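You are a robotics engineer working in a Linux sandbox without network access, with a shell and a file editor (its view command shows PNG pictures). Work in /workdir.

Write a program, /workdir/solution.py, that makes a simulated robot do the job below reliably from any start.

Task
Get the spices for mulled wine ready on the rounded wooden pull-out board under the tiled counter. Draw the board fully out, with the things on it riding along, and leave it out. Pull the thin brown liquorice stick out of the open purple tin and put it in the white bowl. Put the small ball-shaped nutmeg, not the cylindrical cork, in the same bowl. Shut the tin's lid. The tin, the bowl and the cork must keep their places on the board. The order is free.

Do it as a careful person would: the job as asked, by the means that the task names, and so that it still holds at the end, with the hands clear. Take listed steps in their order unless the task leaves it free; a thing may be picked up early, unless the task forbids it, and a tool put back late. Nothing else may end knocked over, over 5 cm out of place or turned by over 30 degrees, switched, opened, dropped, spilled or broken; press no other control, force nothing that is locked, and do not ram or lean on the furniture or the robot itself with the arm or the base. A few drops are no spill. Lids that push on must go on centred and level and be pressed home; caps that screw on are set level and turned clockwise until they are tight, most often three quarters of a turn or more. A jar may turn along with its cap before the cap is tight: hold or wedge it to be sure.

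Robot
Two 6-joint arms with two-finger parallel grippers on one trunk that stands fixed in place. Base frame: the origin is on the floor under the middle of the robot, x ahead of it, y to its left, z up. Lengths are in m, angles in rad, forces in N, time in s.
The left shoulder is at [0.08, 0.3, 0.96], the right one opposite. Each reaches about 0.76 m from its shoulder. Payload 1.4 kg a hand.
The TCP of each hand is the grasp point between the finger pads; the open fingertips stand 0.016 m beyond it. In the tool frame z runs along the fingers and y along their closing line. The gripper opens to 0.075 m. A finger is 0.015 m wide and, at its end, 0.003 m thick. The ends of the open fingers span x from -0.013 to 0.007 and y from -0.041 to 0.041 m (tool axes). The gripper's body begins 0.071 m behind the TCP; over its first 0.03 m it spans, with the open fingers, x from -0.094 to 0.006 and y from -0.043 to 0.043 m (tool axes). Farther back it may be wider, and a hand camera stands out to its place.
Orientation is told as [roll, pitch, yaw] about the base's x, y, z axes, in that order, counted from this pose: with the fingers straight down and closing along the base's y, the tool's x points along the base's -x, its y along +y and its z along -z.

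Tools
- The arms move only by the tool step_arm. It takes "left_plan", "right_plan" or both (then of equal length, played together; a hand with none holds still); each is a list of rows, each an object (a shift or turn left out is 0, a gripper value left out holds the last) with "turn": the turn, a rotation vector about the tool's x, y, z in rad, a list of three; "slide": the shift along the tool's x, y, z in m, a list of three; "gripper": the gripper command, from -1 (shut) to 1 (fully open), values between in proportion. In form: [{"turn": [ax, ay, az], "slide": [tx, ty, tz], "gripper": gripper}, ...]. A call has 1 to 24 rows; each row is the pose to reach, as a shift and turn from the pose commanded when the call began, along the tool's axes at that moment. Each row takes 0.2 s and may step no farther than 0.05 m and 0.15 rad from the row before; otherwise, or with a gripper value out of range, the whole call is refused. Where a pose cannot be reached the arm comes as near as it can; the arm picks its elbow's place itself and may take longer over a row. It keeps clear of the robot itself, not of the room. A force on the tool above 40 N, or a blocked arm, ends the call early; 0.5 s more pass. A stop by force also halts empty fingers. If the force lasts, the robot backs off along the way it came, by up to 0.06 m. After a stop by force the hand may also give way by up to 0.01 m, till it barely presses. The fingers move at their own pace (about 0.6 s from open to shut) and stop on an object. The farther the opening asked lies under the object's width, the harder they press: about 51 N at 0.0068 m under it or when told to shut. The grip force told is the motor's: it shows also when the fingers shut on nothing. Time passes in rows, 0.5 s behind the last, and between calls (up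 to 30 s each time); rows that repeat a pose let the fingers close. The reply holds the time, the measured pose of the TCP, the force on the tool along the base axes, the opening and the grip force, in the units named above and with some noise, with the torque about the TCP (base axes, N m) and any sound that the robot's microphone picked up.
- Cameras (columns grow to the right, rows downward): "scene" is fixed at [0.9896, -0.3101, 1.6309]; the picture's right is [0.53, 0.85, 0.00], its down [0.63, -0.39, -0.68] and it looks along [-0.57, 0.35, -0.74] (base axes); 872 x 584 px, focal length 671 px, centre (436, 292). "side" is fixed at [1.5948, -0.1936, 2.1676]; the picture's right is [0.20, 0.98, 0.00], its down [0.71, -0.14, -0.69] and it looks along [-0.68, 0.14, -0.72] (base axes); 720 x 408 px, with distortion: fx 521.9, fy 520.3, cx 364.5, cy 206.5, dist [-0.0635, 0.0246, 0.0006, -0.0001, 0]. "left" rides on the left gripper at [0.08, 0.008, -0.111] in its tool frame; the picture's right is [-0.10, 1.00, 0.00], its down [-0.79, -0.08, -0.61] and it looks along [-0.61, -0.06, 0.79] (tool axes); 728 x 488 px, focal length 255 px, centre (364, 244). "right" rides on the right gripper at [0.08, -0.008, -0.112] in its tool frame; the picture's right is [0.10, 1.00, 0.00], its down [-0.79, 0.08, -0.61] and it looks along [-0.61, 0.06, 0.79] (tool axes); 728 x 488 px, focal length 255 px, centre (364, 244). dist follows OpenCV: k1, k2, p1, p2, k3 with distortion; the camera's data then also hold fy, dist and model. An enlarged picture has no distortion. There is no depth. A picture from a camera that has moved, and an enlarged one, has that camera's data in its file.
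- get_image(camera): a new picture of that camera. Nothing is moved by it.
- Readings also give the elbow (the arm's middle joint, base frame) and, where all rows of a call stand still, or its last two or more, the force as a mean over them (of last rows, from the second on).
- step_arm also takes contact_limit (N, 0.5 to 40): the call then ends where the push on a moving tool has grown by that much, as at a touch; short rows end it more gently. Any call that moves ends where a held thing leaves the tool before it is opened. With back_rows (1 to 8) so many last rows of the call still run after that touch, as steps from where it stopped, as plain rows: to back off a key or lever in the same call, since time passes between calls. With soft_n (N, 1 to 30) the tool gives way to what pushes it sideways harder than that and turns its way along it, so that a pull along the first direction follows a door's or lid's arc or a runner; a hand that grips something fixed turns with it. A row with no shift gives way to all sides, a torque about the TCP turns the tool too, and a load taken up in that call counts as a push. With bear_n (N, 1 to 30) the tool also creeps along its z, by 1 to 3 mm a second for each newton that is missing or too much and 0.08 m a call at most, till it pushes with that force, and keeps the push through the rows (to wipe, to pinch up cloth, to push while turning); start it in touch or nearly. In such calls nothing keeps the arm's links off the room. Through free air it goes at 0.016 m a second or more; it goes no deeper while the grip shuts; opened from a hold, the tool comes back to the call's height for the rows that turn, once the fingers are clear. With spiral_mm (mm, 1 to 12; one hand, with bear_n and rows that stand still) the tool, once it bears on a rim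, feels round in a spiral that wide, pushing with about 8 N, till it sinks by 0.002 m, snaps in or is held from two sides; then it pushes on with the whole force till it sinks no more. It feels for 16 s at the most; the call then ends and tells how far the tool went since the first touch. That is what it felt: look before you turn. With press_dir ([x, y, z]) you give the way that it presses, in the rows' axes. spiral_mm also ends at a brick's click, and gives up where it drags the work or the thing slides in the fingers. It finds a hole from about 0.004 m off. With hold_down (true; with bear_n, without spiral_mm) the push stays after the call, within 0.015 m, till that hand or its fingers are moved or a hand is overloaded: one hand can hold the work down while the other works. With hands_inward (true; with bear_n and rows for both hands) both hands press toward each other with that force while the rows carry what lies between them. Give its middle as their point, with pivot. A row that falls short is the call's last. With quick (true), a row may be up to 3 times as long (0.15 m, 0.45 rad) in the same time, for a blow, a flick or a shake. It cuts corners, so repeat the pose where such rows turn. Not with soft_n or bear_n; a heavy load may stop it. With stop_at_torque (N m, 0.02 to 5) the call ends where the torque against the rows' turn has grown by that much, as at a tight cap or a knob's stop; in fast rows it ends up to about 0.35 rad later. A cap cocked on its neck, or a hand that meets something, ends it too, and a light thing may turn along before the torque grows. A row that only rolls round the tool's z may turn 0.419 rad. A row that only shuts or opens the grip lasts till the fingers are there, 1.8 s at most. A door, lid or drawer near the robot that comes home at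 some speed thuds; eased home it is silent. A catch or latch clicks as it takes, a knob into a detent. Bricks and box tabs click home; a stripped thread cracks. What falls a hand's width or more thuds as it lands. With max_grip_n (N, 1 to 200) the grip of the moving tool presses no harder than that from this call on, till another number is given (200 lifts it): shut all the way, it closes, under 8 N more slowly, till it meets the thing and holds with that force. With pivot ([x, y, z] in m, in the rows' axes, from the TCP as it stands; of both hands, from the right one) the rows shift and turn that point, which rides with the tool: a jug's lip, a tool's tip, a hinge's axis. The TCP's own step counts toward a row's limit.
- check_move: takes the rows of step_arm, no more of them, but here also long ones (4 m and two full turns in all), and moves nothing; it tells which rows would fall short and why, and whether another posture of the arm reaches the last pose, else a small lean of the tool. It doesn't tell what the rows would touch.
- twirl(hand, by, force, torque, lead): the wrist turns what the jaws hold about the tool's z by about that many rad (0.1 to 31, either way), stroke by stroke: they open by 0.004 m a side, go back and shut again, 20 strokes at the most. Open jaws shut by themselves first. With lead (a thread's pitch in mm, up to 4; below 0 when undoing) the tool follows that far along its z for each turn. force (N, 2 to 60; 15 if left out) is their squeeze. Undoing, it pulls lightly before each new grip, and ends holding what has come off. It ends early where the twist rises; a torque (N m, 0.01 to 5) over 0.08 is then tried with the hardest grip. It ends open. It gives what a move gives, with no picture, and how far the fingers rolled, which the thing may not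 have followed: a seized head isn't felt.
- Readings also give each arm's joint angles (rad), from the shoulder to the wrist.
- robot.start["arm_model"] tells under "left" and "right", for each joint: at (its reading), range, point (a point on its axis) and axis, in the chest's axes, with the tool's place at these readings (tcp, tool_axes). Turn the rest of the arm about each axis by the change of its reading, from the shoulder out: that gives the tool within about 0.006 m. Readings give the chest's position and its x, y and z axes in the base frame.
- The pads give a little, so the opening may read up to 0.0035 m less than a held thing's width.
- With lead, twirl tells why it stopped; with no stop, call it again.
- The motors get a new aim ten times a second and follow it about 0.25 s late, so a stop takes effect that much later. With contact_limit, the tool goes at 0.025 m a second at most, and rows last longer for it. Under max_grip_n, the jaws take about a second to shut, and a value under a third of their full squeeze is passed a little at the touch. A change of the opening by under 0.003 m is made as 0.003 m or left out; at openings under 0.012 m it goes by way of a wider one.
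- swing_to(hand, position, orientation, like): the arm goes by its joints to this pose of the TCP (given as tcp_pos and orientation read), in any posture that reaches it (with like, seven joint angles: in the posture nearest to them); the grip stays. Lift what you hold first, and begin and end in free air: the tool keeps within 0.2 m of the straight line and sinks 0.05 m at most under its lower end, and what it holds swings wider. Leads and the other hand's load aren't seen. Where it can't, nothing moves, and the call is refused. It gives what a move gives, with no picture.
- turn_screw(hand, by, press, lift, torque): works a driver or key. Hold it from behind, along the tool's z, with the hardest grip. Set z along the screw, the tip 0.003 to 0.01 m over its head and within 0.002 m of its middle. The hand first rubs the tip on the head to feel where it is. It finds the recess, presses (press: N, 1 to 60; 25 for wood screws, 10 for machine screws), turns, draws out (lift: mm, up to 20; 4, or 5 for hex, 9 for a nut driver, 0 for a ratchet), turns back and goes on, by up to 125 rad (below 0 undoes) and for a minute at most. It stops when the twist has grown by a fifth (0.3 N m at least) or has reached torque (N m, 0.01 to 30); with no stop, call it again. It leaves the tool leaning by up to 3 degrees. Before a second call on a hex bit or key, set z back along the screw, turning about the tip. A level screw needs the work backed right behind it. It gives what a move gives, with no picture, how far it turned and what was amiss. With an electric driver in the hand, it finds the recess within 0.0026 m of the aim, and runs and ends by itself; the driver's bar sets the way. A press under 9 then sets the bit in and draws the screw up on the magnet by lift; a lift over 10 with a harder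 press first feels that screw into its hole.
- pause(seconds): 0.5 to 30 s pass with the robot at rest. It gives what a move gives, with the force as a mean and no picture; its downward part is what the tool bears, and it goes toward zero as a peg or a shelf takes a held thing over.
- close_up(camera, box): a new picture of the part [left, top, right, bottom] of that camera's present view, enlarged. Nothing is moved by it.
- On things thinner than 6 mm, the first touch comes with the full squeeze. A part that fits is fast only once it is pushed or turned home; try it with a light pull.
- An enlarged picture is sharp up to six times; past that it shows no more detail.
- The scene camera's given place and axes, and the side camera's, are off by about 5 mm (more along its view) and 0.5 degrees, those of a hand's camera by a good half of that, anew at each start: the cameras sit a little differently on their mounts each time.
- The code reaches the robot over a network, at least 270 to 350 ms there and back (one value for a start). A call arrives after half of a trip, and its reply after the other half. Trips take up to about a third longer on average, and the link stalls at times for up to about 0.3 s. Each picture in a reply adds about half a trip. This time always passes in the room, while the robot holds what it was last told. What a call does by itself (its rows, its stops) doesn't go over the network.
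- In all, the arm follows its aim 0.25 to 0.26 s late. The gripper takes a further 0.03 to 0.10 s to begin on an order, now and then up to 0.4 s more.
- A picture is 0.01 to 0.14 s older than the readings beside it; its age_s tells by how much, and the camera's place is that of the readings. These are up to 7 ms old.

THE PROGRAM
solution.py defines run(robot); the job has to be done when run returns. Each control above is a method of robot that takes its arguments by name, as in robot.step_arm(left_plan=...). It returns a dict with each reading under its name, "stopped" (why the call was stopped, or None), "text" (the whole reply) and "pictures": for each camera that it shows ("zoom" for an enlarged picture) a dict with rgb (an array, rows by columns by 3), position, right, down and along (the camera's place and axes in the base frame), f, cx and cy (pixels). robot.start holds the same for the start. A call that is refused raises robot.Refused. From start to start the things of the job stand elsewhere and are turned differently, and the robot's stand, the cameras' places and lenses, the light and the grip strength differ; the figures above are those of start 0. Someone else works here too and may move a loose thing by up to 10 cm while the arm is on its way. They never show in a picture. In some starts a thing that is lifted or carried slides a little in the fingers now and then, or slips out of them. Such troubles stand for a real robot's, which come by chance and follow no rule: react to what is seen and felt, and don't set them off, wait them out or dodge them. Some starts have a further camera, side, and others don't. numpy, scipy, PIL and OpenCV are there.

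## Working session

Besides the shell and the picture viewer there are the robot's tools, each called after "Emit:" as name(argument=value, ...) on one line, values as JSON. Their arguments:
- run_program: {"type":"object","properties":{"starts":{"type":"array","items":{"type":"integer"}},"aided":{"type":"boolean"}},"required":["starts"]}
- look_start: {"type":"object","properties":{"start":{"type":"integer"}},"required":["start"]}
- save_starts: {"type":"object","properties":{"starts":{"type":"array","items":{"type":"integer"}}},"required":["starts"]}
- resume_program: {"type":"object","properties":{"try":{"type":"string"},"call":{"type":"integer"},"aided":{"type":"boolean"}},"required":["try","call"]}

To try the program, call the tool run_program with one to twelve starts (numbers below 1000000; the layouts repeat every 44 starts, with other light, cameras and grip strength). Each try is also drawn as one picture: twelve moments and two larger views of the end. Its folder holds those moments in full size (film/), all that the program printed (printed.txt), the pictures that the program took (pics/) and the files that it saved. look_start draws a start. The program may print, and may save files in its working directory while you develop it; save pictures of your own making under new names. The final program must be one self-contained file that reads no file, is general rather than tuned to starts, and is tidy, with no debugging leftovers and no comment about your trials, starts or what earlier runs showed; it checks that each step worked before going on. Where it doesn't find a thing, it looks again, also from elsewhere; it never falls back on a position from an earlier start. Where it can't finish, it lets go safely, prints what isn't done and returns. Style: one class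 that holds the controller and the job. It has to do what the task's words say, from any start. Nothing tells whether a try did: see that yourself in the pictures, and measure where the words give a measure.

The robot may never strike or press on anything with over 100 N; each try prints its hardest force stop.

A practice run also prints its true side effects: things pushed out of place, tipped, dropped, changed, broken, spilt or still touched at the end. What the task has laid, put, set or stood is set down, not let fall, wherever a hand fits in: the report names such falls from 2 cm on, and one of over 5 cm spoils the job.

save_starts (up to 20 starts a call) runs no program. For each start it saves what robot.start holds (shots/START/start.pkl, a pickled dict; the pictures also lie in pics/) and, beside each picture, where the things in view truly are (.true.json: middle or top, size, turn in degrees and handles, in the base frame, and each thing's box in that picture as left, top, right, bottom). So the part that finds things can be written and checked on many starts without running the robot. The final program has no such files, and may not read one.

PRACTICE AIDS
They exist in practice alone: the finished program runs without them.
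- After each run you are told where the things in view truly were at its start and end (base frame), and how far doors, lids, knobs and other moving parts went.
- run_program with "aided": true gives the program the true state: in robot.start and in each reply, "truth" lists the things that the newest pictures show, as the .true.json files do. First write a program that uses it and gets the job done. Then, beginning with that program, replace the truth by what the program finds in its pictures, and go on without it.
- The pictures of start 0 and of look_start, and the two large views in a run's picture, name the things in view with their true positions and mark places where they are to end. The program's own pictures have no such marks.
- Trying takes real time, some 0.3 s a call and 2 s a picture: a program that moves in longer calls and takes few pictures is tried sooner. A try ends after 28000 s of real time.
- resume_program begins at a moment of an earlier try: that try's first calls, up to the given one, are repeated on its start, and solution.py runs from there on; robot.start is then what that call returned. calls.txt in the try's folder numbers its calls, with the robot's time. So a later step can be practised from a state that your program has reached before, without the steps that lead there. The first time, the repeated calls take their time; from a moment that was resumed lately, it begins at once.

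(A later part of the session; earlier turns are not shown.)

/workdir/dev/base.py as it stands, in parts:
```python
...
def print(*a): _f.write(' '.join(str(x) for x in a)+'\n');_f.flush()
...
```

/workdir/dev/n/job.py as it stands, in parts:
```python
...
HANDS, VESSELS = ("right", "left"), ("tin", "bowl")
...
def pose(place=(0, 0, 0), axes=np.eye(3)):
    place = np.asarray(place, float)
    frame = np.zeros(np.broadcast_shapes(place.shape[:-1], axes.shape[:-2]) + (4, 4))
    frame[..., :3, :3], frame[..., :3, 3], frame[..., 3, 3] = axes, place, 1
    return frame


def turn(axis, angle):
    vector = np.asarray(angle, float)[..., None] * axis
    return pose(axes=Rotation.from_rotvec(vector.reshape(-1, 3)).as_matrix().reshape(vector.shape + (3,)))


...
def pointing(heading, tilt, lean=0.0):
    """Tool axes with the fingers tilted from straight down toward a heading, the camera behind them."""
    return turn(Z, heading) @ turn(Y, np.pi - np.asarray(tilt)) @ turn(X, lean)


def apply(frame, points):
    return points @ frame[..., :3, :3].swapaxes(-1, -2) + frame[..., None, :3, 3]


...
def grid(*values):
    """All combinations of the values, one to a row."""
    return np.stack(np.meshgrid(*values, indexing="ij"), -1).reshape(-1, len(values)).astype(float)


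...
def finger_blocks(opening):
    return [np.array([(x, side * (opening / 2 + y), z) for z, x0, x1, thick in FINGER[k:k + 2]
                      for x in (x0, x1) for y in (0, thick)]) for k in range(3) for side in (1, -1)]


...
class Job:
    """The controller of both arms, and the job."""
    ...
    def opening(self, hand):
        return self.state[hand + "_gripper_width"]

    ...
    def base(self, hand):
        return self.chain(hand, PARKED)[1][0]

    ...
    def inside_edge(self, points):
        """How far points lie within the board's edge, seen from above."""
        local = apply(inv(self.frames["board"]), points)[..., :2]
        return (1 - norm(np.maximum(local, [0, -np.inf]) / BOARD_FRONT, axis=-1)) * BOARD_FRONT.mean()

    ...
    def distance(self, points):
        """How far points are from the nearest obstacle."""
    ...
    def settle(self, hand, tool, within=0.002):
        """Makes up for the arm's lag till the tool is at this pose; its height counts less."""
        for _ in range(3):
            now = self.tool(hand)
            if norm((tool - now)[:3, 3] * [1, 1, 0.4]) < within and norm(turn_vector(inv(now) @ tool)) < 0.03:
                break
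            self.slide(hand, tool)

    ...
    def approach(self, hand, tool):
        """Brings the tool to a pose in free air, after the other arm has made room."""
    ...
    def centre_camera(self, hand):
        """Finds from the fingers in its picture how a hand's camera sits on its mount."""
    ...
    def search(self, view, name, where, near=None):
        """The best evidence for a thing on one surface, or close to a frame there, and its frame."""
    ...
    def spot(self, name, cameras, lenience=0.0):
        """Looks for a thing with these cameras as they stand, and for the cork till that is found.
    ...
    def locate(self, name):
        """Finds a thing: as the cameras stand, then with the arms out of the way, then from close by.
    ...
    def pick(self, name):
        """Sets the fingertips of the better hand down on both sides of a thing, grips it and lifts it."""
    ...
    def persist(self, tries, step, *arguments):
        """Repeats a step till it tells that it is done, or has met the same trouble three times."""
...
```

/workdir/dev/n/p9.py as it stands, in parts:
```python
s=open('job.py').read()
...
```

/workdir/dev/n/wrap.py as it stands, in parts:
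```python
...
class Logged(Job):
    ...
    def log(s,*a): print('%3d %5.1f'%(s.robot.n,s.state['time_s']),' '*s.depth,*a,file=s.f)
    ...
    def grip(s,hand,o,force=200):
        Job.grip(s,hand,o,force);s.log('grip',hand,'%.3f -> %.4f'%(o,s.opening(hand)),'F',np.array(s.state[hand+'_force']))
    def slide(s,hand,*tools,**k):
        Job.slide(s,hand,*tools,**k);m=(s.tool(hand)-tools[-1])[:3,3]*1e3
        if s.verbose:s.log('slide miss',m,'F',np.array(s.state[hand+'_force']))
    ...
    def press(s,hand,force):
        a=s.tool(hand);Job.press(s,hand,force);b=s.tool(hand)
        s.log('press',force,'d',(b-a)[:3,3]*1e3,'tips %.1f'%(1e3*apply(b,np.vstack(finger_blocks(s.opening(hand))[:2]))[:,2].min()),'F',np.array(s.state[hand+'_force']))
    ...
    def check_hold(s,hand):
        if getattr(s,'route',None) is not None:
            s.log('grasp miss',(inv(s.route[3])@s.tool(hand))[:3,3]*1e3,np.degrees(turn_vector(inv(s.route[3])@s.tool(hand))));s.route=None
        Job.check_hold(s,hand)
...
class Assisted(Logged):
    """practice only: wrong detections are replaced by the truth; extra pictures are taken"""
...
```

View /workdir/runs/065_start323/film.png

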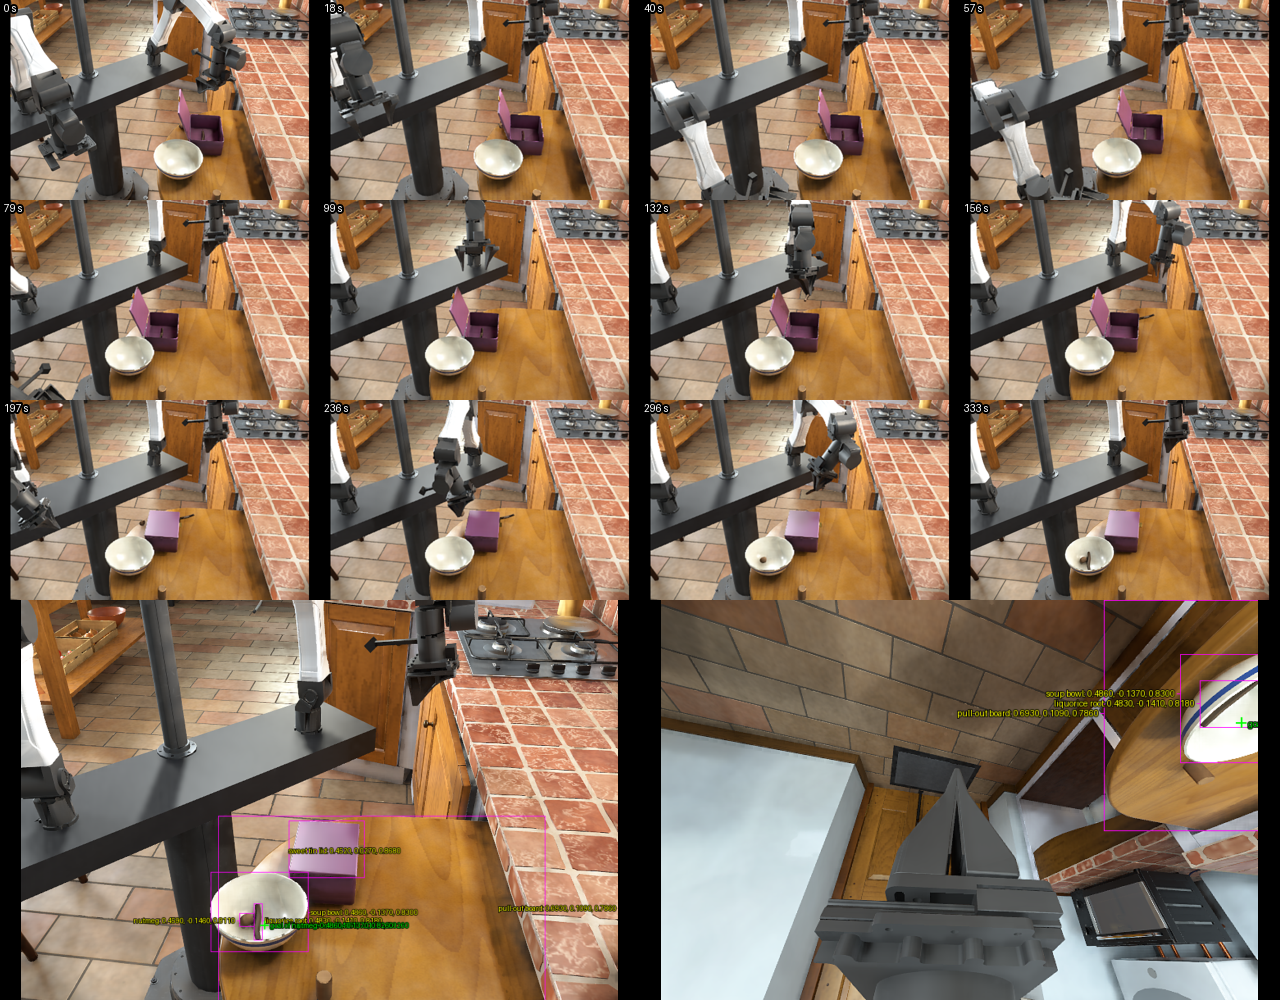

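```bash
cd /workdir/dev/n; cat > lab.py <<'E'
# practice only: how the nutmeg behaves in the grip
from wrap import *
class Lab(Assisted):
    def picture(s,camera,around=None):
        s.k+=1;return Job.picture(s,camera,around)
    def travel(s,hand,goal):Job.travel(s,hand,goal)
    trace=None
    def step(s,hand,rows,**o):
        Assisted.step(s,hand,rows,**o)
        if s.trace is not None:s.trace.append(s.opening(hand))
    def run(s,trials=10,forces=(8,25,200),angles=(35,50,65)):
        for h in HANDS:s.centre_camera(h)
        s.persist(3,s.survey);s.persist(4,s.draw_board);s.persist(3,s.shut_lid)
        s.locate('nutmeg');s.pick('nutmeg');h=s.working
        sp=apply(s.frames['board'],grid(np.arange(-.1,.26,.01),np.arange(-.28,.28,.01),[.2]));low=sp-.14*Z
        r=norm((sp-s.base(h))[:,:2],axis=1)
        m=np.minimum(np.minimum(np.min([s.distance(low+d*Z)+d for d in(0,)],0)*0+1,s.inside_edge(sp)),1)
        for n,rad in(('tin',.085),('bowl',.075)):m=np.minimum(m,norm((sp-s.frames[n][:3,3])[:,:2],axis=1)-rad)
        m=np.minimum(m,apply(inv(s.frames['counter']),sp)[:,0]-.03)-np.maximum(r-.52,0)*2
        c=sp[m.argmax()]*[1,1,0]+.8105*Z;s.log('LAB spot',h,c*1e3,m.max()*1e3)
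        tw=c-s.base(h);h0=np.arctan2(tw[1],tw[0])
        def tool_at(p,hd):
            t=pose(p)@pointing(hd,np.radians(21))@pose([.004,0,-.008])
            t[2,3]+=p[2]-.0105-apply(t,np.vstack(finger_blocks(.046)[:2]))[:,2].min();return t
        hd=h0;s.approach(h,pose(.06*Z)@tool_at(c,hd))
        g=np.random.default_rng(int(abs(sum(s.robot.start['left_force']+s.robot.start['right_torque']))*1e4));k0=g.integers(3)
        for k in range(trials):
            if s.held:
                s.slide(h,pose(.004*Z)@tool_at(c,hd),pace=.008);s.settle(h,pose(.004*Z)@tool_at(c,hd),.004)
                s.grip(h,.046);s.held=None;s.things['nutmeg']=pose(c);s.whereabouts['nutmeg']='board'
            else:s.grip(h,.046)
            s.slide(h,pose(.06*Z)@tool_at(c,hd))
            if not s.spot('nutmeg',[h]):s.locate('nutmeg')
            T=s.robot.T['nutmeg'];ax=np.radians(T['yaw']);p=s.things['nutmeg'][:3,3]
            if norm(p-c)>.04:
                s.log('LAB far');s.pick('nutmeg')
                if s.working!=h:return
                s.approach(h,pose(.06*Z)@tool_at(c,hd));continue
            want=np.radians(g.choice(angles));F=forces[(k+k0)%len(forces)]
            opts=np.array([ax+a*want+b*np.pi for a in(-1,1) for b in(-2,-1,0,1,2)]);hd=opts[np.abs(opts-h0).argmin()]
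            s.slide(h,pose(.06*Z)@tool_at(p,hd),pace=.02);s.spot('nutmeg',[h])
            if 'nutmeg' not in s.things:continue
            p=s.things['nutmeg'][:3,3];t=tool_at(p,hd)
            s.slide(h,pose(.018*Z)@t);s.settle(h,pose(.018*Z)@t,.0015);s.slide(h,pose(.005*Z)@t,pace=.006);s.press(h,2)
            s.trace=[];s.grip(h,0.,min(F,25))
            if F>25:s.grip(h,0.,F)
            s.held='nutmeg',inv(t)@s.things.pop('nutmeg');res='held';t0=s.state['time_s'];gf=s.state[h+'_grasp_force']
            try:
                s.check_hold(h);s.slide(h,pose(.025*Z)@tool_at(c,hd))
                for _ in range(2):
                    w=[pose(np.r_[g.uniform(-.035,.035,2),.03]+c)@turn(Z,h0-hd+g.uniform(-.6,.6))@pose(-c)@tool_at(c,hd) for _ in range(3)]
                    s.slide(h,*w,pace=.014)
                hd=h0+g.uniform(-.3,.3);s.slide(h,pose(.025*Z)@tool_at(c,hd),pace=.014);s.check_hold(h)
            except RuntimeError as e:
                res='FELL' if s.opening(h)<.008 else str(e)
                if s.opening(h)<.008:s.held=None
            s.log('LAB',h,'F',F,'%.0f'%gf,'angle %.0f'%np.degrees(want),res,'%.0fs'%(s.state['time_s']-t0),' '.join('%.1f'%(x*1e3) for x in s.trace));s.trace=None
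def run(robot):
    j=Lab(robot)
    try:j.run()
    except Exception:j.log('LAB',traceback.format_exc())
E
cat > /workdir/solution.py <<'E'
import sys; sys.path.insert(0, '/workdir/dev/n')
from lab import run
E
```

```text
(no output)
```

Emit:
run_program(starts=[323,324], aided=true)

```text
start 323: the program ran to its end; ended at 158 s after 90 calls; force stops 0; side effects: pull board is still touched; picture: runs/066_start323/film.png
truly, at the start (base frame, m): pull-out board middle [0.799, 0.215, 0.786], slid to 0.05 (shut 0.0, open 0.2); liquorice root middle [0.553, 0.129, 0.809], turned -45.0 degrees; soup bowl middle [0.592, -0.03, 0.83], turned -45.0 degrees; nutmeg middle [0.448, 0.123, 0.809], turned 109.0 degrees; sweet tin lid middle [0.502, 0.077, 0.918], turned to 110.0 degrees (shut 0.0, open 110.0); sweet tin middle [0.556, 0.132, 0.832], turned 135.0 degrees; cork middle [0.747, -0.03, 0.821], turned -45.0 degrees
truly, at the end (base frame, m): pull-out board middle [0.693, 0.109, 0.786], slid to 0.2 (shut 0.0, open 0.2); liquorice root middle [0.447, 0.023, 0.809], turned -45.0 degrees; soup bowl middle [0.486, -0.137, 0.83], turned -45.0 degrees; nutmeg middle [0.351, 0.028, 0.809], turned -9.0 degrees; sweet tin lid middle [0.451, 0.027, 0.868], turned to -0.0 degrees (shut 0.0, open 110.0); sweet tin middle [0.451, 0.026, 0.832], turned 135.0 degrees; cork middle [0.641, -0.137, 0.821], turned -45.0 degrees
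truly, parts that move: pull-out board slides from 0 (shut) to 200 (open) mm: 50 at the start, 50 to 200 on the way, 200 at the end; sweet tin lid turns from 0 (shut) to 110 (open) degrees: 110 at the start, -0 to 110 on the way, -0 at the end

start 324: the program ran to its end; ended at 564 s after 311 calls; force stops 0; side effects: nutmeg is still touched; picture: runs/066_start324/film.png
truly, at the start (base frame, m): pull-out board middle [0.799, 0.215, 0.786], slid to 0.05 (shut 0.0, open 0.2); liquorice root middle [0.515, 0.214, 0.809], turned -45.0 degrees; soup bowl middle [0.554, 0.013, 0.83], turned -55.0 degrees; nutmeg middle [0.454, 0.162, 0.809], turned -168.0 degrees; sweet tin lid middle [0.463, 0.162, 0.918], turned to 110.0 degrees (shut 0.0, open 110.0); sweet tin middle [0.518, 0.217, 0.832], turned 135.0 degrees; cork middle [0.709, 0.054, 0.821], turned -45.0 degrees
truly, at the end (base frame, m): pull-out board middle [0.693, 0.109, 0.786], slid to 0.1998 (shut 0.0, open 0.2); liquorice root middle [0.409, 0.108, 0.809], turned -45.0 degrees; soup bowl middle [0.448, -0.093, 0.83], turned -55.0 degrees; nutmeg middle [0.5, 0.236, 0.84], turned 141.0 degrees; sweet tin lid middle [0.413, 0.112, 0.868], turned to -0.0 degrees (shut 0.0, open 110.0); sweet tin middle [0.413, 0.111, 0.832], turned 135.0 degrees; cork middle [0.603, -0.051, 0.821], turned -45.0 degrees
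truly, parts that move: pull-out board slides from 0 (shut) to 200 (open) mm: 50 at the start, 50 to 200 on the way, 199.8 at the end; sweet tin lid turns from 0 (shut) to 110 (open) degrees: 110 at the start, -0 to 110 on the way, -0 at the end; spark button slides from 0 (shut) to 4 (open) mm: -0 at the start, -0 to -0 on the way, -0 at the end
```

```bash
cd /workdir/runs; tail -22 066_start323/log.txt | cut -c1-200; grep -h -A6 "LAB T" 066_start324/log.txt; grep -h LAB 066_start324/log.txt | cut -c1-220
```

```text
 90 157.6   grip left 0.000 -> 0.0000 F [-0.2 -0.9  5.4]
 90 157.6   grasp miss [ 2.4 -1.5  2.1] [0.4 0.3 0.4]
 90 157.6  LAB Traceback (most recent call last):
  File "/workdir/dev/n/lab.py", line 60, in run
    try:j.run()
        ~~~~~^^
  File "/workdir/dev/n/lab.py", line 14, in run
    s.locate('nutmeg');s.pick('nutmeg');h=s.working
                       ~~~~~~^^^^^^^^^^
  File "/workdir/dev/n/wrap.py", line 100, in f
    try:return getattr(Job,n)(s,*a)
               ~~~~~~~~~~~~~~^^^^^^
  File "/workdir/dev/n/job.py", line 1077, in pick
    self.check_hold(hand)
    ~~~~~~~~~~~~~~~^^^^^^
  File "/workdir/dev/n/wrap.py", line 69, in check_hold
    Job.check_hold(s,hand)
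    ~~~~~~~~~~~~~~^^^^^^^^
  File "/workdir/dev/n/job.py", line 1086, in check_hold
    raise RuntimeError(f"the {hand} hand doesn't hold the {name}")
RuntimeError: the left hand doesn't hold the nutmeg

 93 158.4  LAB spot left [494.3 249.9 810.5] 76.01626598450564
119 212.6  LAB left F 200 51 angle 65 held 19s 23.8 23.1 23.4 23.4 23.4 23.4 23.1 23.1 23.1 23.1 23.1
141 250.9  LAB left F 8 10 angle 65 held 19s 24.1 24.1 24.1 24.1 24.1 24.1 24.1 24.1 24.1 24.1
165 298.2  LAB left F 25 21 angle 50 held 29s 21.8 21.8 21.8 21.8 21.8 21.8 21.8 21.8 21.8 21.5 21.5 21.5 21.5 21.5
188 341.1  LAB left F 200 52 angle 35 held 24s 20.8 20.5 20.5 20.5 20.5 20.5 20.5 20.5 20.1 20.1 20.1 20.1
212 386.5  LAB left F 8 12 angle 35 held 27s 21.5 21.5 21.5 21.5 21.5 21.5 21.5 21.5 21.5 21.5 21.5 21.5 21.5
231 420.2  LAB left F 25 26 angle 50 held 15s 21.8 21.8 21.8 21.8 21.8 21.8 21.8 21.8
252 458.1  LAB left F 200 52 angle 50 held 19s 21.8 21.5 21.5 21.5 21.5 21.5 21.5 21.5 21.5 21.5 21.5
271 493.2  LAB left F 8 10 angle 35 held 17s 21.5 21.5 21.5 21.5 21.5 21.5 21.5 21.5 21.5
292 531.7  LAB left F 25 26 angle 50 held 19s 22.1 22.1 22.1 22.1 22.1 22.1 22.1 22.1 22.1 22.1
311 563.8  LAB left F 200 52 angle 50 held 14s 21.8 21.5 21.5 21.5 21.5 21.5 21.5 21.5 21.5
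```

```bash
cd /workdir/dev/n; python3 - <<'E'
s=open('lab.py').read()
s=s.replace("s.locate('nutmeg');s.pick('nutmeg');h=s.working","s.persist(4,s.take);h=s.working")
s=s.replace("s.log('LAB far');s.pick('nutmeg')","s.log('LAB far');s.persist(3,s.take)")
s=s.replace("    def run(s,trials=10","    def take(s):\n        s.locate('nutmeg');s.pick('nutmeg');return True\n    def run(s,trials=18")
s=s.replace("angles=(35,50,65)","angles=(20,30,40,50,60)")
open('lab.py','w').write(s)
E
```

```text
(no output)
```

Emit:
run_program(starts=[323,135,108,310,313,174,319,59], aided=true)

```text
start 323: the program ran to its end; ended at 895 s after 484 calls; force stops 1, the hardest at 40 N; side effects: nutmeg is still touched; picture: runs/067_start323/film.png
truly, at the start (base frame, m): pull-out board middle [0.799, 0.215, 0.786], slid to 0.05 (shut 0.0, open 0.2); liquorice root middle [0.553, 0.129, 0.809], turned -45.0 degrees; soup bowl middle [0.592, -0.03, 0.83], turned -45.0 degrees; nutmeg middle [0.448, 0.123, 0.809], turned 109.0 degrees; sweet tin lid middle [0.502, 0.077, 0.918], turned to 110.0 degrees (shut 0.0, open 110.0); sweet tin middle [0.556, 0.132, 0.832], turned 135.0 degrees; cork middle [0.747, -0.03, 0.821], turned -45.0 degrees
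truly, at the end (base frame, m): pull-out board middle [0.693, 0.109, 0.786], slid to 0.1993 (shut 0.0, open 0.2); liquorice root middle [0.447, 0.023, 0.809], turned -45.0 degrees; soup bowl middle [0.486, -0.136, 0.83], turned -45.0 degrees; nutmeg middle [0.507, 0.196, 0.846], turned -11.0 degrees; sweet tin lid middle [0.451, 0.027, 0.868], turned to -0.0 degrees (shut 0.0, open 110.0); sweet tin middle [0.451, 0.027, 0.832], turned 135.0 degrees; cork middle [0.642, -0.136, 0.821], turned -45.0 degrees
truly, parts that move: pull-out board slides from 0 (shut) to 200 (open) mm: 50 at the start, 50 to 200 on the way, 199.3 at the end; sweet tin lid turns from 0 (shut) to 110 (open) degrees: 110 at the start, -0 to 110 on the way, -0 at the end

start 135: the program ran to its end; ended at 848 s after 471 calls; force stops 0; side effects: bowl was pushed out of place; nutmeg is still touched; picture: runs/067_start135/film.png
truly, at the start (base frame, m): pull-out board middle [0.905, 0.179, 0.786], slid to 0.05 (shut 0.0, open 0.2); liquorice root middle [0.704, 0.138, 0.809], turned -45.0 degrees; soup bowl middle [0.77, -0.084, 0.83], turned 51.0 degrees; nutmeg middle [0.646, 0.064, 0.809], turned -57.0 degrees; sweet tin lid middle [0.652, 0.087, 0.918], turned to 110.0 degrees (shut 0.0, open 110.0); sweet tin middle [0.707, 0.141, 0.832], turned 135.0 degrees
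truly, at the end (base frame, m): pull-out board middle [0.799, 0.074, 0.786], slid to 0.1992 (shut 0.0, open 0.2); liquorice root middle [0.598, 0.032, 0.809], turned -45.0 degrees; soup bowl middle [0.711, -0.17, 0.83], turned 50.0 degrees; nutmeg middle [0.556, -0.111, 0.847], turned -180.0 degrees; sweet tin lid middle [0.602, 0.036, 0.868], turned to -0.0 degrees (shut 0.0, open 110.0); sweet tin middle [0.602, 0.036, 0.832], turned 135.0 degrees; cork middle [0.793, -0.127, 0.821], turned -45.0 degrees; spark button middle [0.297, 0.841, 0.916], slid to -0.0 (shut 0.0, open 0.004)
truly, parts that move: pull-out board slides from 0 (shut) to 200 (open) mm: 50 at the start, 50 to 200 on the way, 199.2 at the end; sweet tin lid turns from 0 (shut) to 110 (open) degrees: 110 at the start, -0 to 110 on the way, -0 at the end; spark button slides from 0 (shut) to 4 (open) mm: -0 at the start, -0 to -0 on the way, -0 at the end

start 108: the program ran to its end; ended at 867 s after 471 calls; force stops 0; side effects: nutmeg is still touched; picture: runs/067_start108/film.png
truly, at the start (base frame, m): pull-out board middle [0.799, 0.215, 0.786], slid to 0.05 (shut 0.0, open 0.2); liquorice root middle [0.601, 0.177, 0.809], turned -45.0 degrees; soup bowl middle [0.699, -0.058, 0.83], turned 131.0 degrees; nutmeg middle [0.512, 0.099, 0.809], turned 54.0 degrees; sweet tin lid middle [0.55, 0.125, 0.918], turned to 110.0 degrees (shut 0.0, open 110.0); sweet tin middle [0.605, 0.18, 0.832], turned 135.0 degrees
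truly, at the end (base frame, m): pull-out board middle [0.693, 0.109, 0.786], slid to 0.1994 (shut 0.0, open 0.2); liquorice root middle [0.496, 0.071, 0.809], turned -45.0 degrees; soup bowl middle [0.593, -0.164, 0.83], turned 131.0 degrees; nutmeg middle [0.455, -0.086, 0.837], turned 65.0 degrees; sweet tin lid middle [0.5, 0.075, 0.868], turned to -0.0 degrees (shut 0.0, open 110.0); sweet tin middle [0.499, 0.075, 0.832], turned 135.0 degrees; cork middle [0.69, -0.088, 0.821], turned -45.0 degrees
truly, parts that move: pull-out board slides from 0 (shut) to 200 (open) mm: 50 at the start, 50 to 200 on the way, 199.4 at the end; sweet tin lid turns from 0 (shut) to 110 (open) degrees: 110 at the start, -0 to 110 on the way, -0 at the end

start 310: the program ran to its end; ended at 878 s after 477 calls; force stops 0; side effects: nutmeg is still touched; picture: runs/067_start310/film.png
truly, at the start (base frame, m): pull-out board middle [0.799, 0.215, 0.786], slid to 0.05 (shut 0.0, open 0.2); liquorice root middle [0.537, 0.191, 0.809], turned -45.0 degrees; soup bowl middle [0.6, -0.006, 0.83], turned -34.0 degrees; nutmeg middle [0.463, 0.105, 0.809], turned 59.0 degrees; sweet tin lid middle [0.486, 0.14, 0.918], turned to 110.0 degrees (shut 0.0, open 110.0); sweet tin middle [0.541, 0.194, 0.832], turned 135.0 degrees; cork middle [0.732, 0.032, 0.821], turned -45.0 degrees
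truly, at the end (base frame, m): pull-out board middle [0.693, 0.109, 0.786], slid to 0.1996 (shut 0.0, open 0.2); liquorice root middle [0.432, 0.085, 0.809], turned -45.0 degrees; soup bowl middle [0.494, -0.111, 0.83], turned -34.0 degrees; nutmeg middle [0.512, 0.232, 0.824], turned 1.0 degrees; sweet tin lid middle [0.436, 0.089, 0.868], turned to -0.0 degrees (shut 0.0, open 110.0); sweet tin middle [0.435, 0.089, 0.832], turned 135.0 degrees; cork middle [0.626, -0.074, 0.821], turned -45.0 degrees
truly, parts that move: pull-out board slides from 0 (shut) to 200 (open) mm: 50 at the start, 50 to 200 on the way, 199.6 at the end; sweet tin lid turns from 0 (shut) to 110 (open) degrees: 110 at the start, -0 to 110 on the way, -0 at the end; spark button slides from 0 (shut) to 4 (open) mm: -0 at the start, -0 to -0 on the way, -0 at the end

start 313: the program ran to its end; ended at 853 s after 478 calls; force stops 0; side effects: nutmeg is still touched; picture: runs/067_start313/film.png
truly, at the start (base frame, m): pull-out board middle [0.799, 0.144, 0.786], slid to 0.05 (shut 0.0, open 0.2); liquorice root middle [0.543, 0.115, 0.809], turned -45.0 degrees; soup bowl middle [0.617, -0.08, 0.83], turned -37.0 degrees; nutmeg middle [0.461, 0.036, 0.809], turned 19.0 degrees; sweet tin lid middle [0.492, 0.063, 0.918], turned to 110.0 degrees (shut 0.0, open 110.0); sweet tin middle [0.547, 0.118, 0.832], turned 135.0 degrees; cork middle [0.738, -0.045, 0.821], turned -45.0 degrees
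truly, at the end (base frame, m): pull-out board middle [0.693, 0.038, 0.786], slid to 0.1994 (shut 0.0, open 0.2); liquorice root middle [0.438, 0.009, 0.809], turned -45.0 degrees; soup bowl middle [0.512, -0.186, 0.83], turned -37.0 degrees; nutmeg middle [0.397, -0.114, 0.838], turned 32.0 degrees; sweet tin lid middle [0.441, 0.013, 0.868], turned to -0.0 degrees (shut 0.0, open 110.0); sweet tin middle [0.441, 0.013, 0.832], turned 135.0 degrees; cork middle [0.632, -0.15, 0.821], turned -45.0 degrees; spark button middle [0.191, 0.806, 0.916], slid to -0.0 (shut 0.0, open 0.004); small burner knob middle [0.259, 0.874, 0.917], turned to 0.0 degrees (shut 0.0, open 160.0)
truly, parts that move: pull-out board slides from 0 (shut) to 200 (open) mm: 50 at the start, 50 to 200 on the way, 199.4 at the end; sweet tin lid turns from 0 (shut) to 110 (open) degrees: 110 at the start, -0 to 110 on the way, -0 at the end; spark button slides from 0 (shut) to 4 (open) mm: -0 at the start, -0 to -0 on the way, -0 at the end; small burner knob turns from 0 (shut) to 160 (open) degrees: 0 at the start, 0 to 0 on the way, 0 at the end

start 174: the program ran to its end; ended at 855 s after 483 calls; force stops 0; side effects: nutmeg is still touched; picture: runs/067_start174/film.png
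truly, at the start (base frame, m): pull-out board middle [0.693, 0.179, 0.786], slid to 0.05 (shut 0.0, open 0.2); liquorice root middle [0.512, 0.158, 0.809], turned -45.0 degrees; soup bowl middle [0.564, -0.057, 0.83], turned -135.0 degrees; nutmeg middle [0.436, 0.06, 0.809], turned 31.0 degrees; sweet tin lid middle [0.461, 0.107, 0.918], turned to 110.0 degrees (shut 0.0, open 110.0); sweet tin middle [0.515, 0.162, 0.832], turned 135.0 degrees; cork middle [0.706, -0.001, 0.821], turned -45.0 degrees
truly, at the end (base frame, m): pull-out board middle [0.587, 0.073, 0.786], slid to 0.1999 (shut 0.0, open 0.2); liquorice root middle [0.406, 0.052, 0.809], turned -45.0 degrees; soup bowl middle [0.458, -0.163, 0.83], turned -135.0 degrees; nutmeg middle [0.324, -0.086, 0.831], turned 8.0 degrees; sweet tin lid middle [0.41, 0.056, 0.868], turned to -0.0 degrees (shut 0.0, open 110.0); sweet tin middle [0.41, 0.056, 0.832], turned 135.0 degrees; cork middle [0.6, -0.107, 0.821], turned -45.0 degrees
truly, parts that move: pull-out board slides from 0 (shut) to 200 (open) mm: 50 at the start, 50 to 200 on the way, 199.9 at the end; sweet tin lid turns from 0 (shut) to 110 (open) degrees: 110 at the start, -0 to 110 on the way, -0 at the end

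start 319: the program ran to its end; ended at 869 s after 489 calls; force stops 0; side effects: nutmeg is still touched; picture: runs/067_start319/film.png
truly, at the start (base frame, m): pull-out board middle [0.763, 0.179, 0.786], slid to 0.05 (shut 0.0, open 0.2); liquorice root middle [0.566, 0.091, 0.809], turned -45.0 degrees; soup bowl middle [0.605, -0.068, 0.83], turned -45.0 degrees; nutmeg middle [0.476, 0.043, 0.809], turned 128.0 degrees; sweet tin lid middle [0.515, 0.04, 0.918], turned to 110.0 degrees (shut 0.0, open 110.0); sweet tin middle [0.57, 0.095, 0.832], turned 135.0 degrees; cork middle [0.761, -0.068, 0.821], turned -45.0 degrees
truly, at the end (base frame, m): pull-out board middle [0.658, 0.074, 0.786], slid to 0.1994 (shut 0.0, open 0.2); liquorice root middle [0.461, -0.014, 0.809], turned -45.0 degrees; soup bowl middle [0.5, -0.174, 0.83], turned -45.0 degrees; nutmeg middle [0.379, 0.122, 0.831], turned 46.0 degrees; sweet tin lid middle [0.465, -0.01, 0.868], turned to -0.0 degrees (shut 0.0, open 110.0); sweet tin middle [0.465, -0.011, 0.832], turned 135.0 degrees; cork middle [0.655, -0.174, 0.821], turned -45.0 degrees; spark button middle [0.156, 0.841, 0.916], slid to -0.0 (shut 0.0, open 0.004)
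truly, parts that move: pull-out board slides from 0 (shut) to 200 (open) mm: 50 at the start, 50 to 200 on the way, 199.4 at the end; sweet tin lid turns from 0 (shut) to 110 (open) degrees: 110 at the start, -0 to 110 on the way, -0 at the end; spark button slides from 0 (shut) to 4 (open) mm: -0 at the start, -0 to -0 on the way, -0 at the end

start 59: the program ran to its end; ended at 938 s after 496 calls; force stops 0; side effects: nutmeg is still touched; picture: runs/067_start59/film.png
truly, at the start (base frame, m): pull-out board middle [0.799, 0.215, 0.786], slid to 0.05 (shut 0.0, open 0.2); liquorice root middle [0.553, 0.129, 0.809], turned -45.0 degrees; soup bowl middle [0.592, -0.03, 0.83], turned -45.0 degrees; nutmeg middle [0.448, 0.123, 0.809], turned 109.0 degrees; sweet tin lid middle [0.502, 0.077, 0.918], turned to 110.0 degrees (shut 0.0, open 110.0); sweet tin middle [0.556, 0.132, 0.832], turned 135.0 degrees; cork middle [0.747, -0.03, 0.821], turned -45.0 degrees
truly, at the end (base frame, m): pull-out board middle [0.693, 0.109, 0.786], slid to 0.1998 (shut 0.0, open 0.2); liquorice root middle [0.447, 0.023, 0.809], turned -45.0 degrees; soup bowl middle [0.486, -0.136, 0.83], turned -45.0 degrees; nutmeg middle [0.51, 0.2, 0.836], turned -43.0 degrees; sweet tin lid middle [0.451, 0.027, 0.868], turned to -0.0 degrees (shut 0.0, open 110.0); sweet tin middle [0.451, 0.027, 0.832], turned 135.0 degrees; cork middle [0.641, -0.136, 0.821], turned -45.0 degrees
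truly, parts that move: pull-out board slides from 0 (shut) to 200 (open) mm: 50 at the start, 50 to 200 on the way, 199.8 at the end; sweet tin lid turns from 0 (shut) to 110 (open) degrees: 110 at the start, -0 to 110 on the way, -0 at the end
the left hand doesn't hold the nutmeg
```

```bash
cd /workdir/runs; cat > /workdir/dev/n/w6.py <<'E'
import glob,re,sys,collections,numpy as np
C=collections.defaultdict(list)
for pat in sys.argv[1:]:
  for f in sorted(glob.glob('/workdir/runs/'+pat+'/log.txt')):
    for l in open(f):
        m=re.search(r'LAB (\w+) F (\d+) (\d+) angle (\d+) (.*) (\d+)s (.*)',l)
        if m:
            o=np.array(m[7].split(),float);o=o[1:] if m[2]=='200' else o
            ev=m[5]!='held' or np.ptp(o)>.9
            C[m[2]].append((ev,m[5]=='FELL',np.ptp(o)>0.2))
            if ev:print(f[14:-8],l.strip()[:170])
        elif 'LAB' in l and 'spot' not in l:print(f[14:-8],l.strip())
for k,v in C.items():print(k,len(v),np.sum(v,0))
E
python3 /workdir/dev/n/w6.py '06[67]_*'; grep -B6 -A3 '!!.*force' 067_start323/log.txt | cut -c1-200; sed -n 28,50p 067_start59/log.txt | cut -c1-160
```

```text
066_start323 90 157.6  LAB Traceback (most recent call last):
067_start108 142 254.0  LAB right F 200 1 angle 50 FELL 0s 0.0 0.0
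067_start108 233 426.3  LAB right F 8 4 angle 40 held 23s 20.6 18.5 18.5 18.5 18.5 18.5 18.5 18.5 18.5 18.5 18.5 18.5
067_start108 387 714.9  LAB right F 25 24 angle 50 held 22s 21.3 21.3 18.9 18.2 18.2 18.2 18.2 18.2 18.2 18.2 18.2
067_start135 104 178.7  LAB right F 8 4 angle 50 FELL 0s 0.0
067_start135 316 569.5  LAB right F 25 22 angle 30 held 20s 18.6 18.6 18.6 18.6 18.6 18.6 18.6 16.4 16.4 16.4
067_start135 403 724.8  LAB right F 200 50 angle 20 held 21s 15.8 15.2 13.6 13.6 13.3 13.3 12.7 12.7 12.7 12.4 12.4
067_start319 368 654.9  LAB right F 200 59 angle 40 FELL 16s 19.6 19.2 19.2 19.2 19.2 19.2 19.2 19.2 19.2 0.0
067_start319 371 658.6  LAB far
067_start59 370 695.5  LAB left F 25 22 angle 40 held 15s 20.9 20.9 16.7 16.4 16.4 16.4 16.4 16.4
200 52 [ 3  2 19]
8 50 [ 2  1 12]
25 51 [ 3  0 15]
294 538.2  look#40 left 112/125 OK d [-0.3 -0.9 -0.4] [-0.1  0.1 -0.2] err [-0.2  0.4  0.2  1.8  0.1 -0.8] [-6.1  0.  -3.1]
294 538.2    rec nutmeg board nearn:0.60 nearc:0.00 tin:0.00 bow:0.00 boa:0.60 nearc:0.00 err [-4.  0.  1.] 
296 540.3  look#41 left 93/108 OK d [-0.3 -0.2 -0.2] [-0.   0.1  0. ] err [-0.1  0.4  0.2  1.8  0.  -0.8] [-6.1  0.  -3.1]
296 540.3    rec nutmeg board nearn:0.60 nearc:0.00 tin:0.00 bow:0.00 boa:0.60 nearc:0.01 err [-4. -0.  1.] 
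301 549.0  press 2 d [ -1.    0.2 -15.6] tips 795.0 F [-1.7  0.2  5.1]
302 551.7  grip left 0.000 -> 0.0182 F [-2.1  0.7  3.6]
303 553.2  !! left stopped in row 1 (left hand): the force on the tool passed its limit at 40 N (the readings are from after the stop); the commanded pose is now the measured one [] F [ 1.2 -0.1  0. ]
304 554.3  grip left 0.000 -> 0.0173 F [-0.6  0.9  0.5]
311 570.0  LAB left F 200 59 angle 40 held 16s 18.2 17.6 17.3 17.3 17.3 17.3 17.6 17.6 17.3 17.3
313 572.8  grip left 0.046 -> 0.0461 F [-2.8  0.7  1.2]
 72 119.9   look#16 scene 137/141 True dtin [-0.   0.1] off [11.7 -5.2]
 72 119.9     rec nutmeg board nearn:0.50 nearc:0.00 tin:0.01 boa:0.55 nearc:0.00 err [ 8. -8.  1.] 
 72 119.9  > pick nutmeg
 72 119.9   plan right nutmeg board 11 tilt 28
 72 119.9   bowlplan right 15
 72 119.9   plan left nutmeg board 11 tilt 28
 72 119.9   bowlplan left 5
 75 129.8   look#17 left 137/144 OK d [ 9.8  5.3 -9.7] [0.9 0.4 0.4] err [-0.6  1.1  0.3 -0.5  0.4 -0.4] [ 5.5  0.9 -0.7]
 77 132.7   look#18 left 182/200 OK d [ 2.3 -0.   1.8] [0.5 0.5 0. ] err [-0.8  1.   0.1  0.5  0.4 -0.6] [ 9.5 -2.5  0.1]
 78 134.8   grip left 0.046 -> 0.0461 F [0.2 0.6 0.2]
 78 134.8   plan left nutmeg board 11 tilt 28
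 78 134.8   bowlplan left 8
 81 141.3   look#19 left 144/184 OK d [ 2.6 -1.1  2.9] [ 0.5 -0.2 -0.4] err [-0.6  0.6 -0.2  1.3  0.9 -0.7] [12.9 -4.8 -1.3]
 81 141.3     rec nutmeg board nearn:0.49 nearc:0.00 tin:0.03 boa:0.48 nearc:0.00 err [-6. -7.  1.] 
 81 141.3   plan left nutmeg board 12 tilt 21
 81 141.3   bowlplan left 4
 83 146.1   look#20 left 142/162 OK d [-1.5 -0.7 -0.5] [ 0.   0.3 -0.3] err [-0.5  0.6 -0.2  1.4  0.6 -1. ] [12.5 -5.3 -1.5]
 83 146.1     rec nutmeg board nearn:0.48 nearc:0.00 tin:0.00 boa:0.48 nearc:0.00 err [-5. -7.  1.] 
 88 155.4   press 2 d [ 0.3 -0.3 -6.9] tips 798.9 F [ 0.3 -1.5  4.8]
 89 158.5   grip left 0.000 -> 0.0000 F [ 0.3 -1.7  4.3]
 89 158.5   grasp miss [ 1.  -1.6  1.3] [0.3 0.2 0.3]
 89 158.5  PRINT the left hand doesn't hold the nutmeg
 89 158.5  > back_off
```

```bash
cd /workdir/dev/n; python3 - <<'E'
s=open('lab.py').read()
s=s.replace("trials=18,forces=(8,25,200),angles=(20,30,40,50,60)","trials=20,forces=(25,),angles=(0,15,30,40,50,60,75,90)")
s=s.replace("p=s.things['nutmeg'][:3,3];t=tool_at(p,hd)\n","p=s.things['nutmeg'][:3,3];fwd=g.choice([-.006,-.003,0,.003,.006,.009,.012]);t=tool_at(p+fwd*np.array([np.cos(hd),np.sin(hd),0]),hd)\n")
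s=s.replace("s.press(h,2)\n","s.press(h,2)\n            Assisted.picture(s,h);v0=s.k\n")
s=s.replace("            if F>25:s.grip(h,0.,F)\n","            Assisted.picture(s,h)\n")
s=s.replace("for _ in range(2):\n                    w=","for _ in range(1):\n                    w=")
s=s.replace("s.log('LAB',h,'F'","s.log('v%d fwd %.0f'%(v0,fwd*1e3),'LAB',h,'F'")
open('lab.py','w').write(s)
E
```

```text
(no output)
```

Emit:
run_program(starts=[59,310,319,324,313,174], aided=true)

```text
start 59: the program ran to its end; ended at 279 s after 151 calls; force stops 0; side effects: nutmeg was dropped, not set down; nutmeg was let fall 10 cm into its place; picture: runs/068_start59/film.png
truly, at the start (base frame, m): pull-out board middle [0.799, 0.215, 0.786], slid to 0.05 (shut 0.0, open 0.2); liquorice root middle [0.553, 0.129, 0.809], turned -45.0 degrees; soup bowl middle [0.592, -0.03, 0.83], turned -45.0 degrees; nutmeg middle [0.448, 0.123, 0.809], turned 109.0 degrees; sweet tin lid middle [0.502, 0.077, 0.918], turned to 110.0 degrees (shut 0.0, open 110.0); sweet tin middle [0.556, 0.132, 0.832], turned 135.0 degrees; cork middle [0.747, -0.03, 0.821], turned -45.0 degrees
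truly, at the end (base frame, m): pull-out board middle [0.693, 0.109, 0.786], slid to 0.1999 (shut 0.0, open 0.2); liquorice root middle [0.451, 0.025, 0.809], turned -48.0 degrees; soup bowl middle [0.486, -0.136, 0.83], turned -45.0 degrees; nutmeg middle [0.599, 0.326, 0.809], turned 174.0 degrees; sweet tin lid middle [0.458, 0.03, 0.868], turned to -0.0 degrees (shut 0.0, open 110.0); sweet tin middle [0.458, 0.029, 0.832], turned 130.0 degrees; cork middle [0.641, -0.136, 0.821], turned -45.0 degrees
truly, parts that move: pull-out board slides from 0 (shut) to 200 (open) mm: 50 at the start, 50 to 200 on the way, 199.9 at the end; sweet tin lid turns from 0 (shut) to 110 (open) degrees: 110 at the start, -0 to 110 on the way, -0 at the end
the left hand doesn't hold the nutmeg
the left hand doesn't hold the nutmeg

start 310: the program ran to its end; ended at 806 s after 477 calls; force stops 0; side effects: bowl was pushed out of place; nutmeg is still touched; picture: runs/068_start310/film.png
truly, at the start (base frame, m): pull-out board middle [0.799, 0.215, 0.786], slid to 0.05 (shut 0.0, open 0.2); liquorice root middle [0.537, 0.191, 0.809], turned -45.0 degrees; soup bowl middle [0.6, -0.006, 0.83], turned -34.0 degrees; nutmeg middle [0.463, 0.105, 0.809], turned 59.0 degrees; sweet tin lid middle [0.486, 0.14, 0.918], turned to 110.0 degrees (shut 0.0, open 110.0); sweet tin middle [0.541, 0.194, 0.832], turned 135.0 degrees; cork middle [0.732, 0.032, 0.821], turned -45.0 degrees
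truly, at the end (base frame, m): pull-out board middle [0.693, 0.109, 0.786], slid to 0.1996 (shut 0.0, open 0.2); liquorice root middle [0.432, 0.086, 0.809], turned -45.0 degrees; soup bowl middle [0.538, -0.059, 0.83], turned -33.0 degrees; nutmeg middle [0.513, 0.231, 0.824], turned 28.0 degrees; sweet tin lid middle [0.436, 0.09, 0.868], turned to -0.0 degrees (shut 0.0, open 110.0); sweet tin middle [0.436, 0.089, 0.832], turned 135.0 degrees; cork middle [0.626, -0.074, 0.821], turned -45.0 degrees
truly, parts that move: pull-out board slides from 0 (shut) to 200 (open) mm: 50 at the start, 50 to 200 on the way, 199.6 at the end; sweet tin lid turns from 0 (shut) to 110 (open) degrees: 110 at the start, -0 to 110 on the way, -0 at the end; spark button slides from 0 (shut) to 4 (open) mm: -0 at the start, -0 to -0 on the way, -0 at the end

start 319: the program ran to its end; ended at 816 s after 498 calls; force stops 0; side effects: nutmeg is still touched; picture: runs/068_start319/film.png
truly, at the start (base frame, m): pull-out board middle [0.763, 0.179, 0.786], slid to 0.05 (shut 0.0, open 0.2); liquorice root middle [0.566, 0.091, 0.809], turned -45.0 degrees; soup bowl middle [0.605, -0.068, 0.83], turned -45.0 degrees; nutmeg middle [0.476, 0.043, 0.809], turned 128.0 degrees; sweet tin lid middle [0.515, 0.04, 0.918], turned to 110.0 degrees (shut 0.0, open 110.0); sweet tin middle [0.57, 0.095, 0.832], turned 135.0 degrees; cork middle [0.761, -0.068, 0.821], turned -45.0 degrees
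truly, at the end (base frame, m): pull-out board middle [0.658, 0.074, 0.786], slid to 0.1994 (shut 0.0, open 0.2); liquorice root middle [0.461, -0.014, 0.809], turned -45.0 degrees; soup bowl middle [0.5, -0.174, 0.83], turned -45.0 degrees; nutmeg middle [0.385, 0.114, 0.834], turned -116.0 degrees; sweet tin lid middle [0.465, -0.01, 0.868], turned to -0.0 degrees (shut 0.0, open 110.0); sweet tin middle [0.465, -0.011, 0.832], turned 135.0 degrees; cork middle [0.655, -0.174, 0.821], turned -45.0 degrees; spark button middle [0.156, 0.841, 0.916], slid to -0.0 (shut 0.0, open 0.004)
truly, parts that move: pull-out board slides from 0 (shut) to 200 (open) mm: 50 at the start, 50 to 200 on the way, 199.4 at the end; sweet tin lid turns from 0 (shut) to 110 (open) degrees: 110 at the start, -0 to 110 on the way, -0 at the end; spark button slides from 0 (shut) to 4 (open) mm: -0 at the start, -0 to -0 on the way, -0 at the end

start 324: the program ran to its end; ended at 814 s after 487 calls; force stops 0; side effects: nutmeg is still touched; picture: runs/068_start324/film.png
truly, at the start (base frame, m): pull-out board middle [0.799, 0.215, 0.786], slid to 0.05 (shut 0.0, open 0.2); liquorice root middle [0.515, 0.214, 0.809], turned -45.0 degrees; soup bowl middle [0.554, 0.013, 0.83], turned -55.0 degrees; nutmeg middle [0.454, 0.162, 0.809], turned -168.0 degrees; sweet tin lid middle [0.463, 0.162, 0.918], turned to 110.0 degrees (shut 0.0, open 110.0); sweet tin middle [0.518, 0.217, 0.832], turned 135.0 degrees; cork middle [0.709, 0.054, 0.821], turned -45.0 degrees
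truly, at the end (base frame, m): pull-out board middle [0.693, 0.109, 0.786], slid to 0.1996 (shut 0.0, open 0.2); liquorice root middle [0.409, 0.108, 0.809], turned -45.0 degrees; soup bowl middle [0.448, -0.092, 0.83], turned -55.0 degrees; nutmeg middle [0.539, 0.246, 0.832], turned -74.0 degrees; sweet tin lid middle [0.413, 0.112, 0.868], turned to -0.0 degrees (shut 0.0, open 110.0); sweet tin middle [0.413, 0.112, 0.832], turned 135.0 degrees; cork middle [0.603, -0.051, 0.821], turned -45.0 degrees
truly, parts that move: pull-out board slides from 0 (shut) to 200 (open) mm: 50 at the start, 50 to 200 on the way, 199.6 at the end; sweet tin lid turns from 0 (shut) to 110 (open) degrees: 110 at the start, -0 to 110 on the way, -0 at the end; spark button slides from 0 (shut) to 4 (open) mm: -0 at the start, -0 to -0 on the way, -0 at the end

start 313: the program ran to its end; ended at 838 s after 502 calls; force stops 0; side effects: pull board is still touched; picture: runs/068_start313/film.png
truly, at the start (base frame, m): pull-out board middle [0.799, 0.144, 0.786], slid to 0.05 (shut 0.0, open 0.2); liquorice root middle [0.543, 0.115, 0.809], turned -45.0 degrees; soup bowl middle [0.617, -0.08, 0.83], turned -37.0 degrees; nutmeg middle [0.461, 0.036, 0.809], turned 19.0 degrees; sweet tin lid middle [0.492, 0.063, 0.918], turned to 110.0 degrees (shut 0.0, open 110.0); sweet tin middle [0.547, 0.118, 0.832], turned 135.0 degrees; cork middle [0.738, -0.045, 0.821], turned -45.0 degrees
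truly, at the end (base frame, m): pull-out board middle [0.693, 0.038, 0.786], slid to 0.1993 (shut 0.0, open 0.2); liquorice root middle [0.438, 0.01, 0.809], turned -44.0 degrees; soup bowl middle [0.512, -0.186, 0.83], turned -37.0 degrees; nutmeg middle [0.401, -0.099, 0.809], turned -167.0 degrees; sweet tin lid middle [0.442, 0.014, 0.868], turned to -0.0 degrees (shut 0.0, open 110.0); sweet tin middle [0.442, 0.014, 0.832], turned 136.0 degrees; cork middle [0.632, -0.15, 0.821], turned -45.0 degrees; spark button middle [0.191, 0.806, 0.916], slid to -0.0 (shut 0.0, open 0.004); small burner knob middle [0.259, 0.874, 0.917], turned to 0.0 degrees (shut 0.0, open 160.0)
truly, parts that move: pull-out board slides from 0 (shut) to 200 (open) mm: 50 at the start, 50 to 200 on the way, 199.3 at the end; sweet tin lid turns from 0 (shut) to 110 (open) degrees: 110 at the start, -0 to 110 on the way, -0 at the end; spark button slides from 0 (shut) to 4 (open) mm: -0 at the start, -0 to -0 on the way, -0 at the end; small burner knob turns from 0 (shut) to 160 (open) degrees: 0 at the start, 0 to 0 on the way, 0 at the end

start 174: the program ran to its end; ended at 822 s after 501 calls; force stops 0; side effects: nutmeg is still touched; picture: runs/068_start174/film.png
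truly, at the start (base frame, m): pull-out board middle [0.693, 0.179, 0.786], slid to 0.05 (shut 0.0, open 0.2); liquorice root middle [0.512, 0.158, 0.809], turned -45.0 degrees; soup bowl middle [0.564, -0.057, 0.83], turned -135.0 degrees; nutmeg middle [0.436, 0.06, 0.809], turned 31.0 degrees; sweet tin lid middle [0.461, 0.107, 0.918], turned to 110.0 degrees (shut 0.0, open 110.0); sweet tin middle [0.515, 0.162, 0.832], turned 135.0 degrees; cork middle [0.706, -0.001, 0.821], turned -45.0 degrees
truly, at the end (base frame, m): pull-out board middle [0.587, 0.073, 0.786], slid to 0.2 (shut 0.0, open 0.2); liquorice root middle [0.406, 0.052, 0.809], turned -45.0 degrees; soup bowl middle [0.458, -0.163, 0.83], turned -135.0 degrees; nutmeg middle [0.318, -0.079, 0.823], turned 164.0 degrees; sweet tin lid middle [0.41, 0.056, 0.868], turned to -0.0 degrees (shut 0.0, open 110.0); sweet tin middle [0.409, 0.056, 0.832], turned 135.0 degrees; cork middle [0.6, -0.107, 0.821], turned -45.0 degrees
truly, parts that move: pull-out board slides from 0 (shut) to 200 (open) mm: 50 at the start, 50 to 200 on the way, 200 at the end; sweet tin lid turns from 0 (shut) to 110 (open) degrees: 110 at the start, 0 to 110 on the way, -0 at the end
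```

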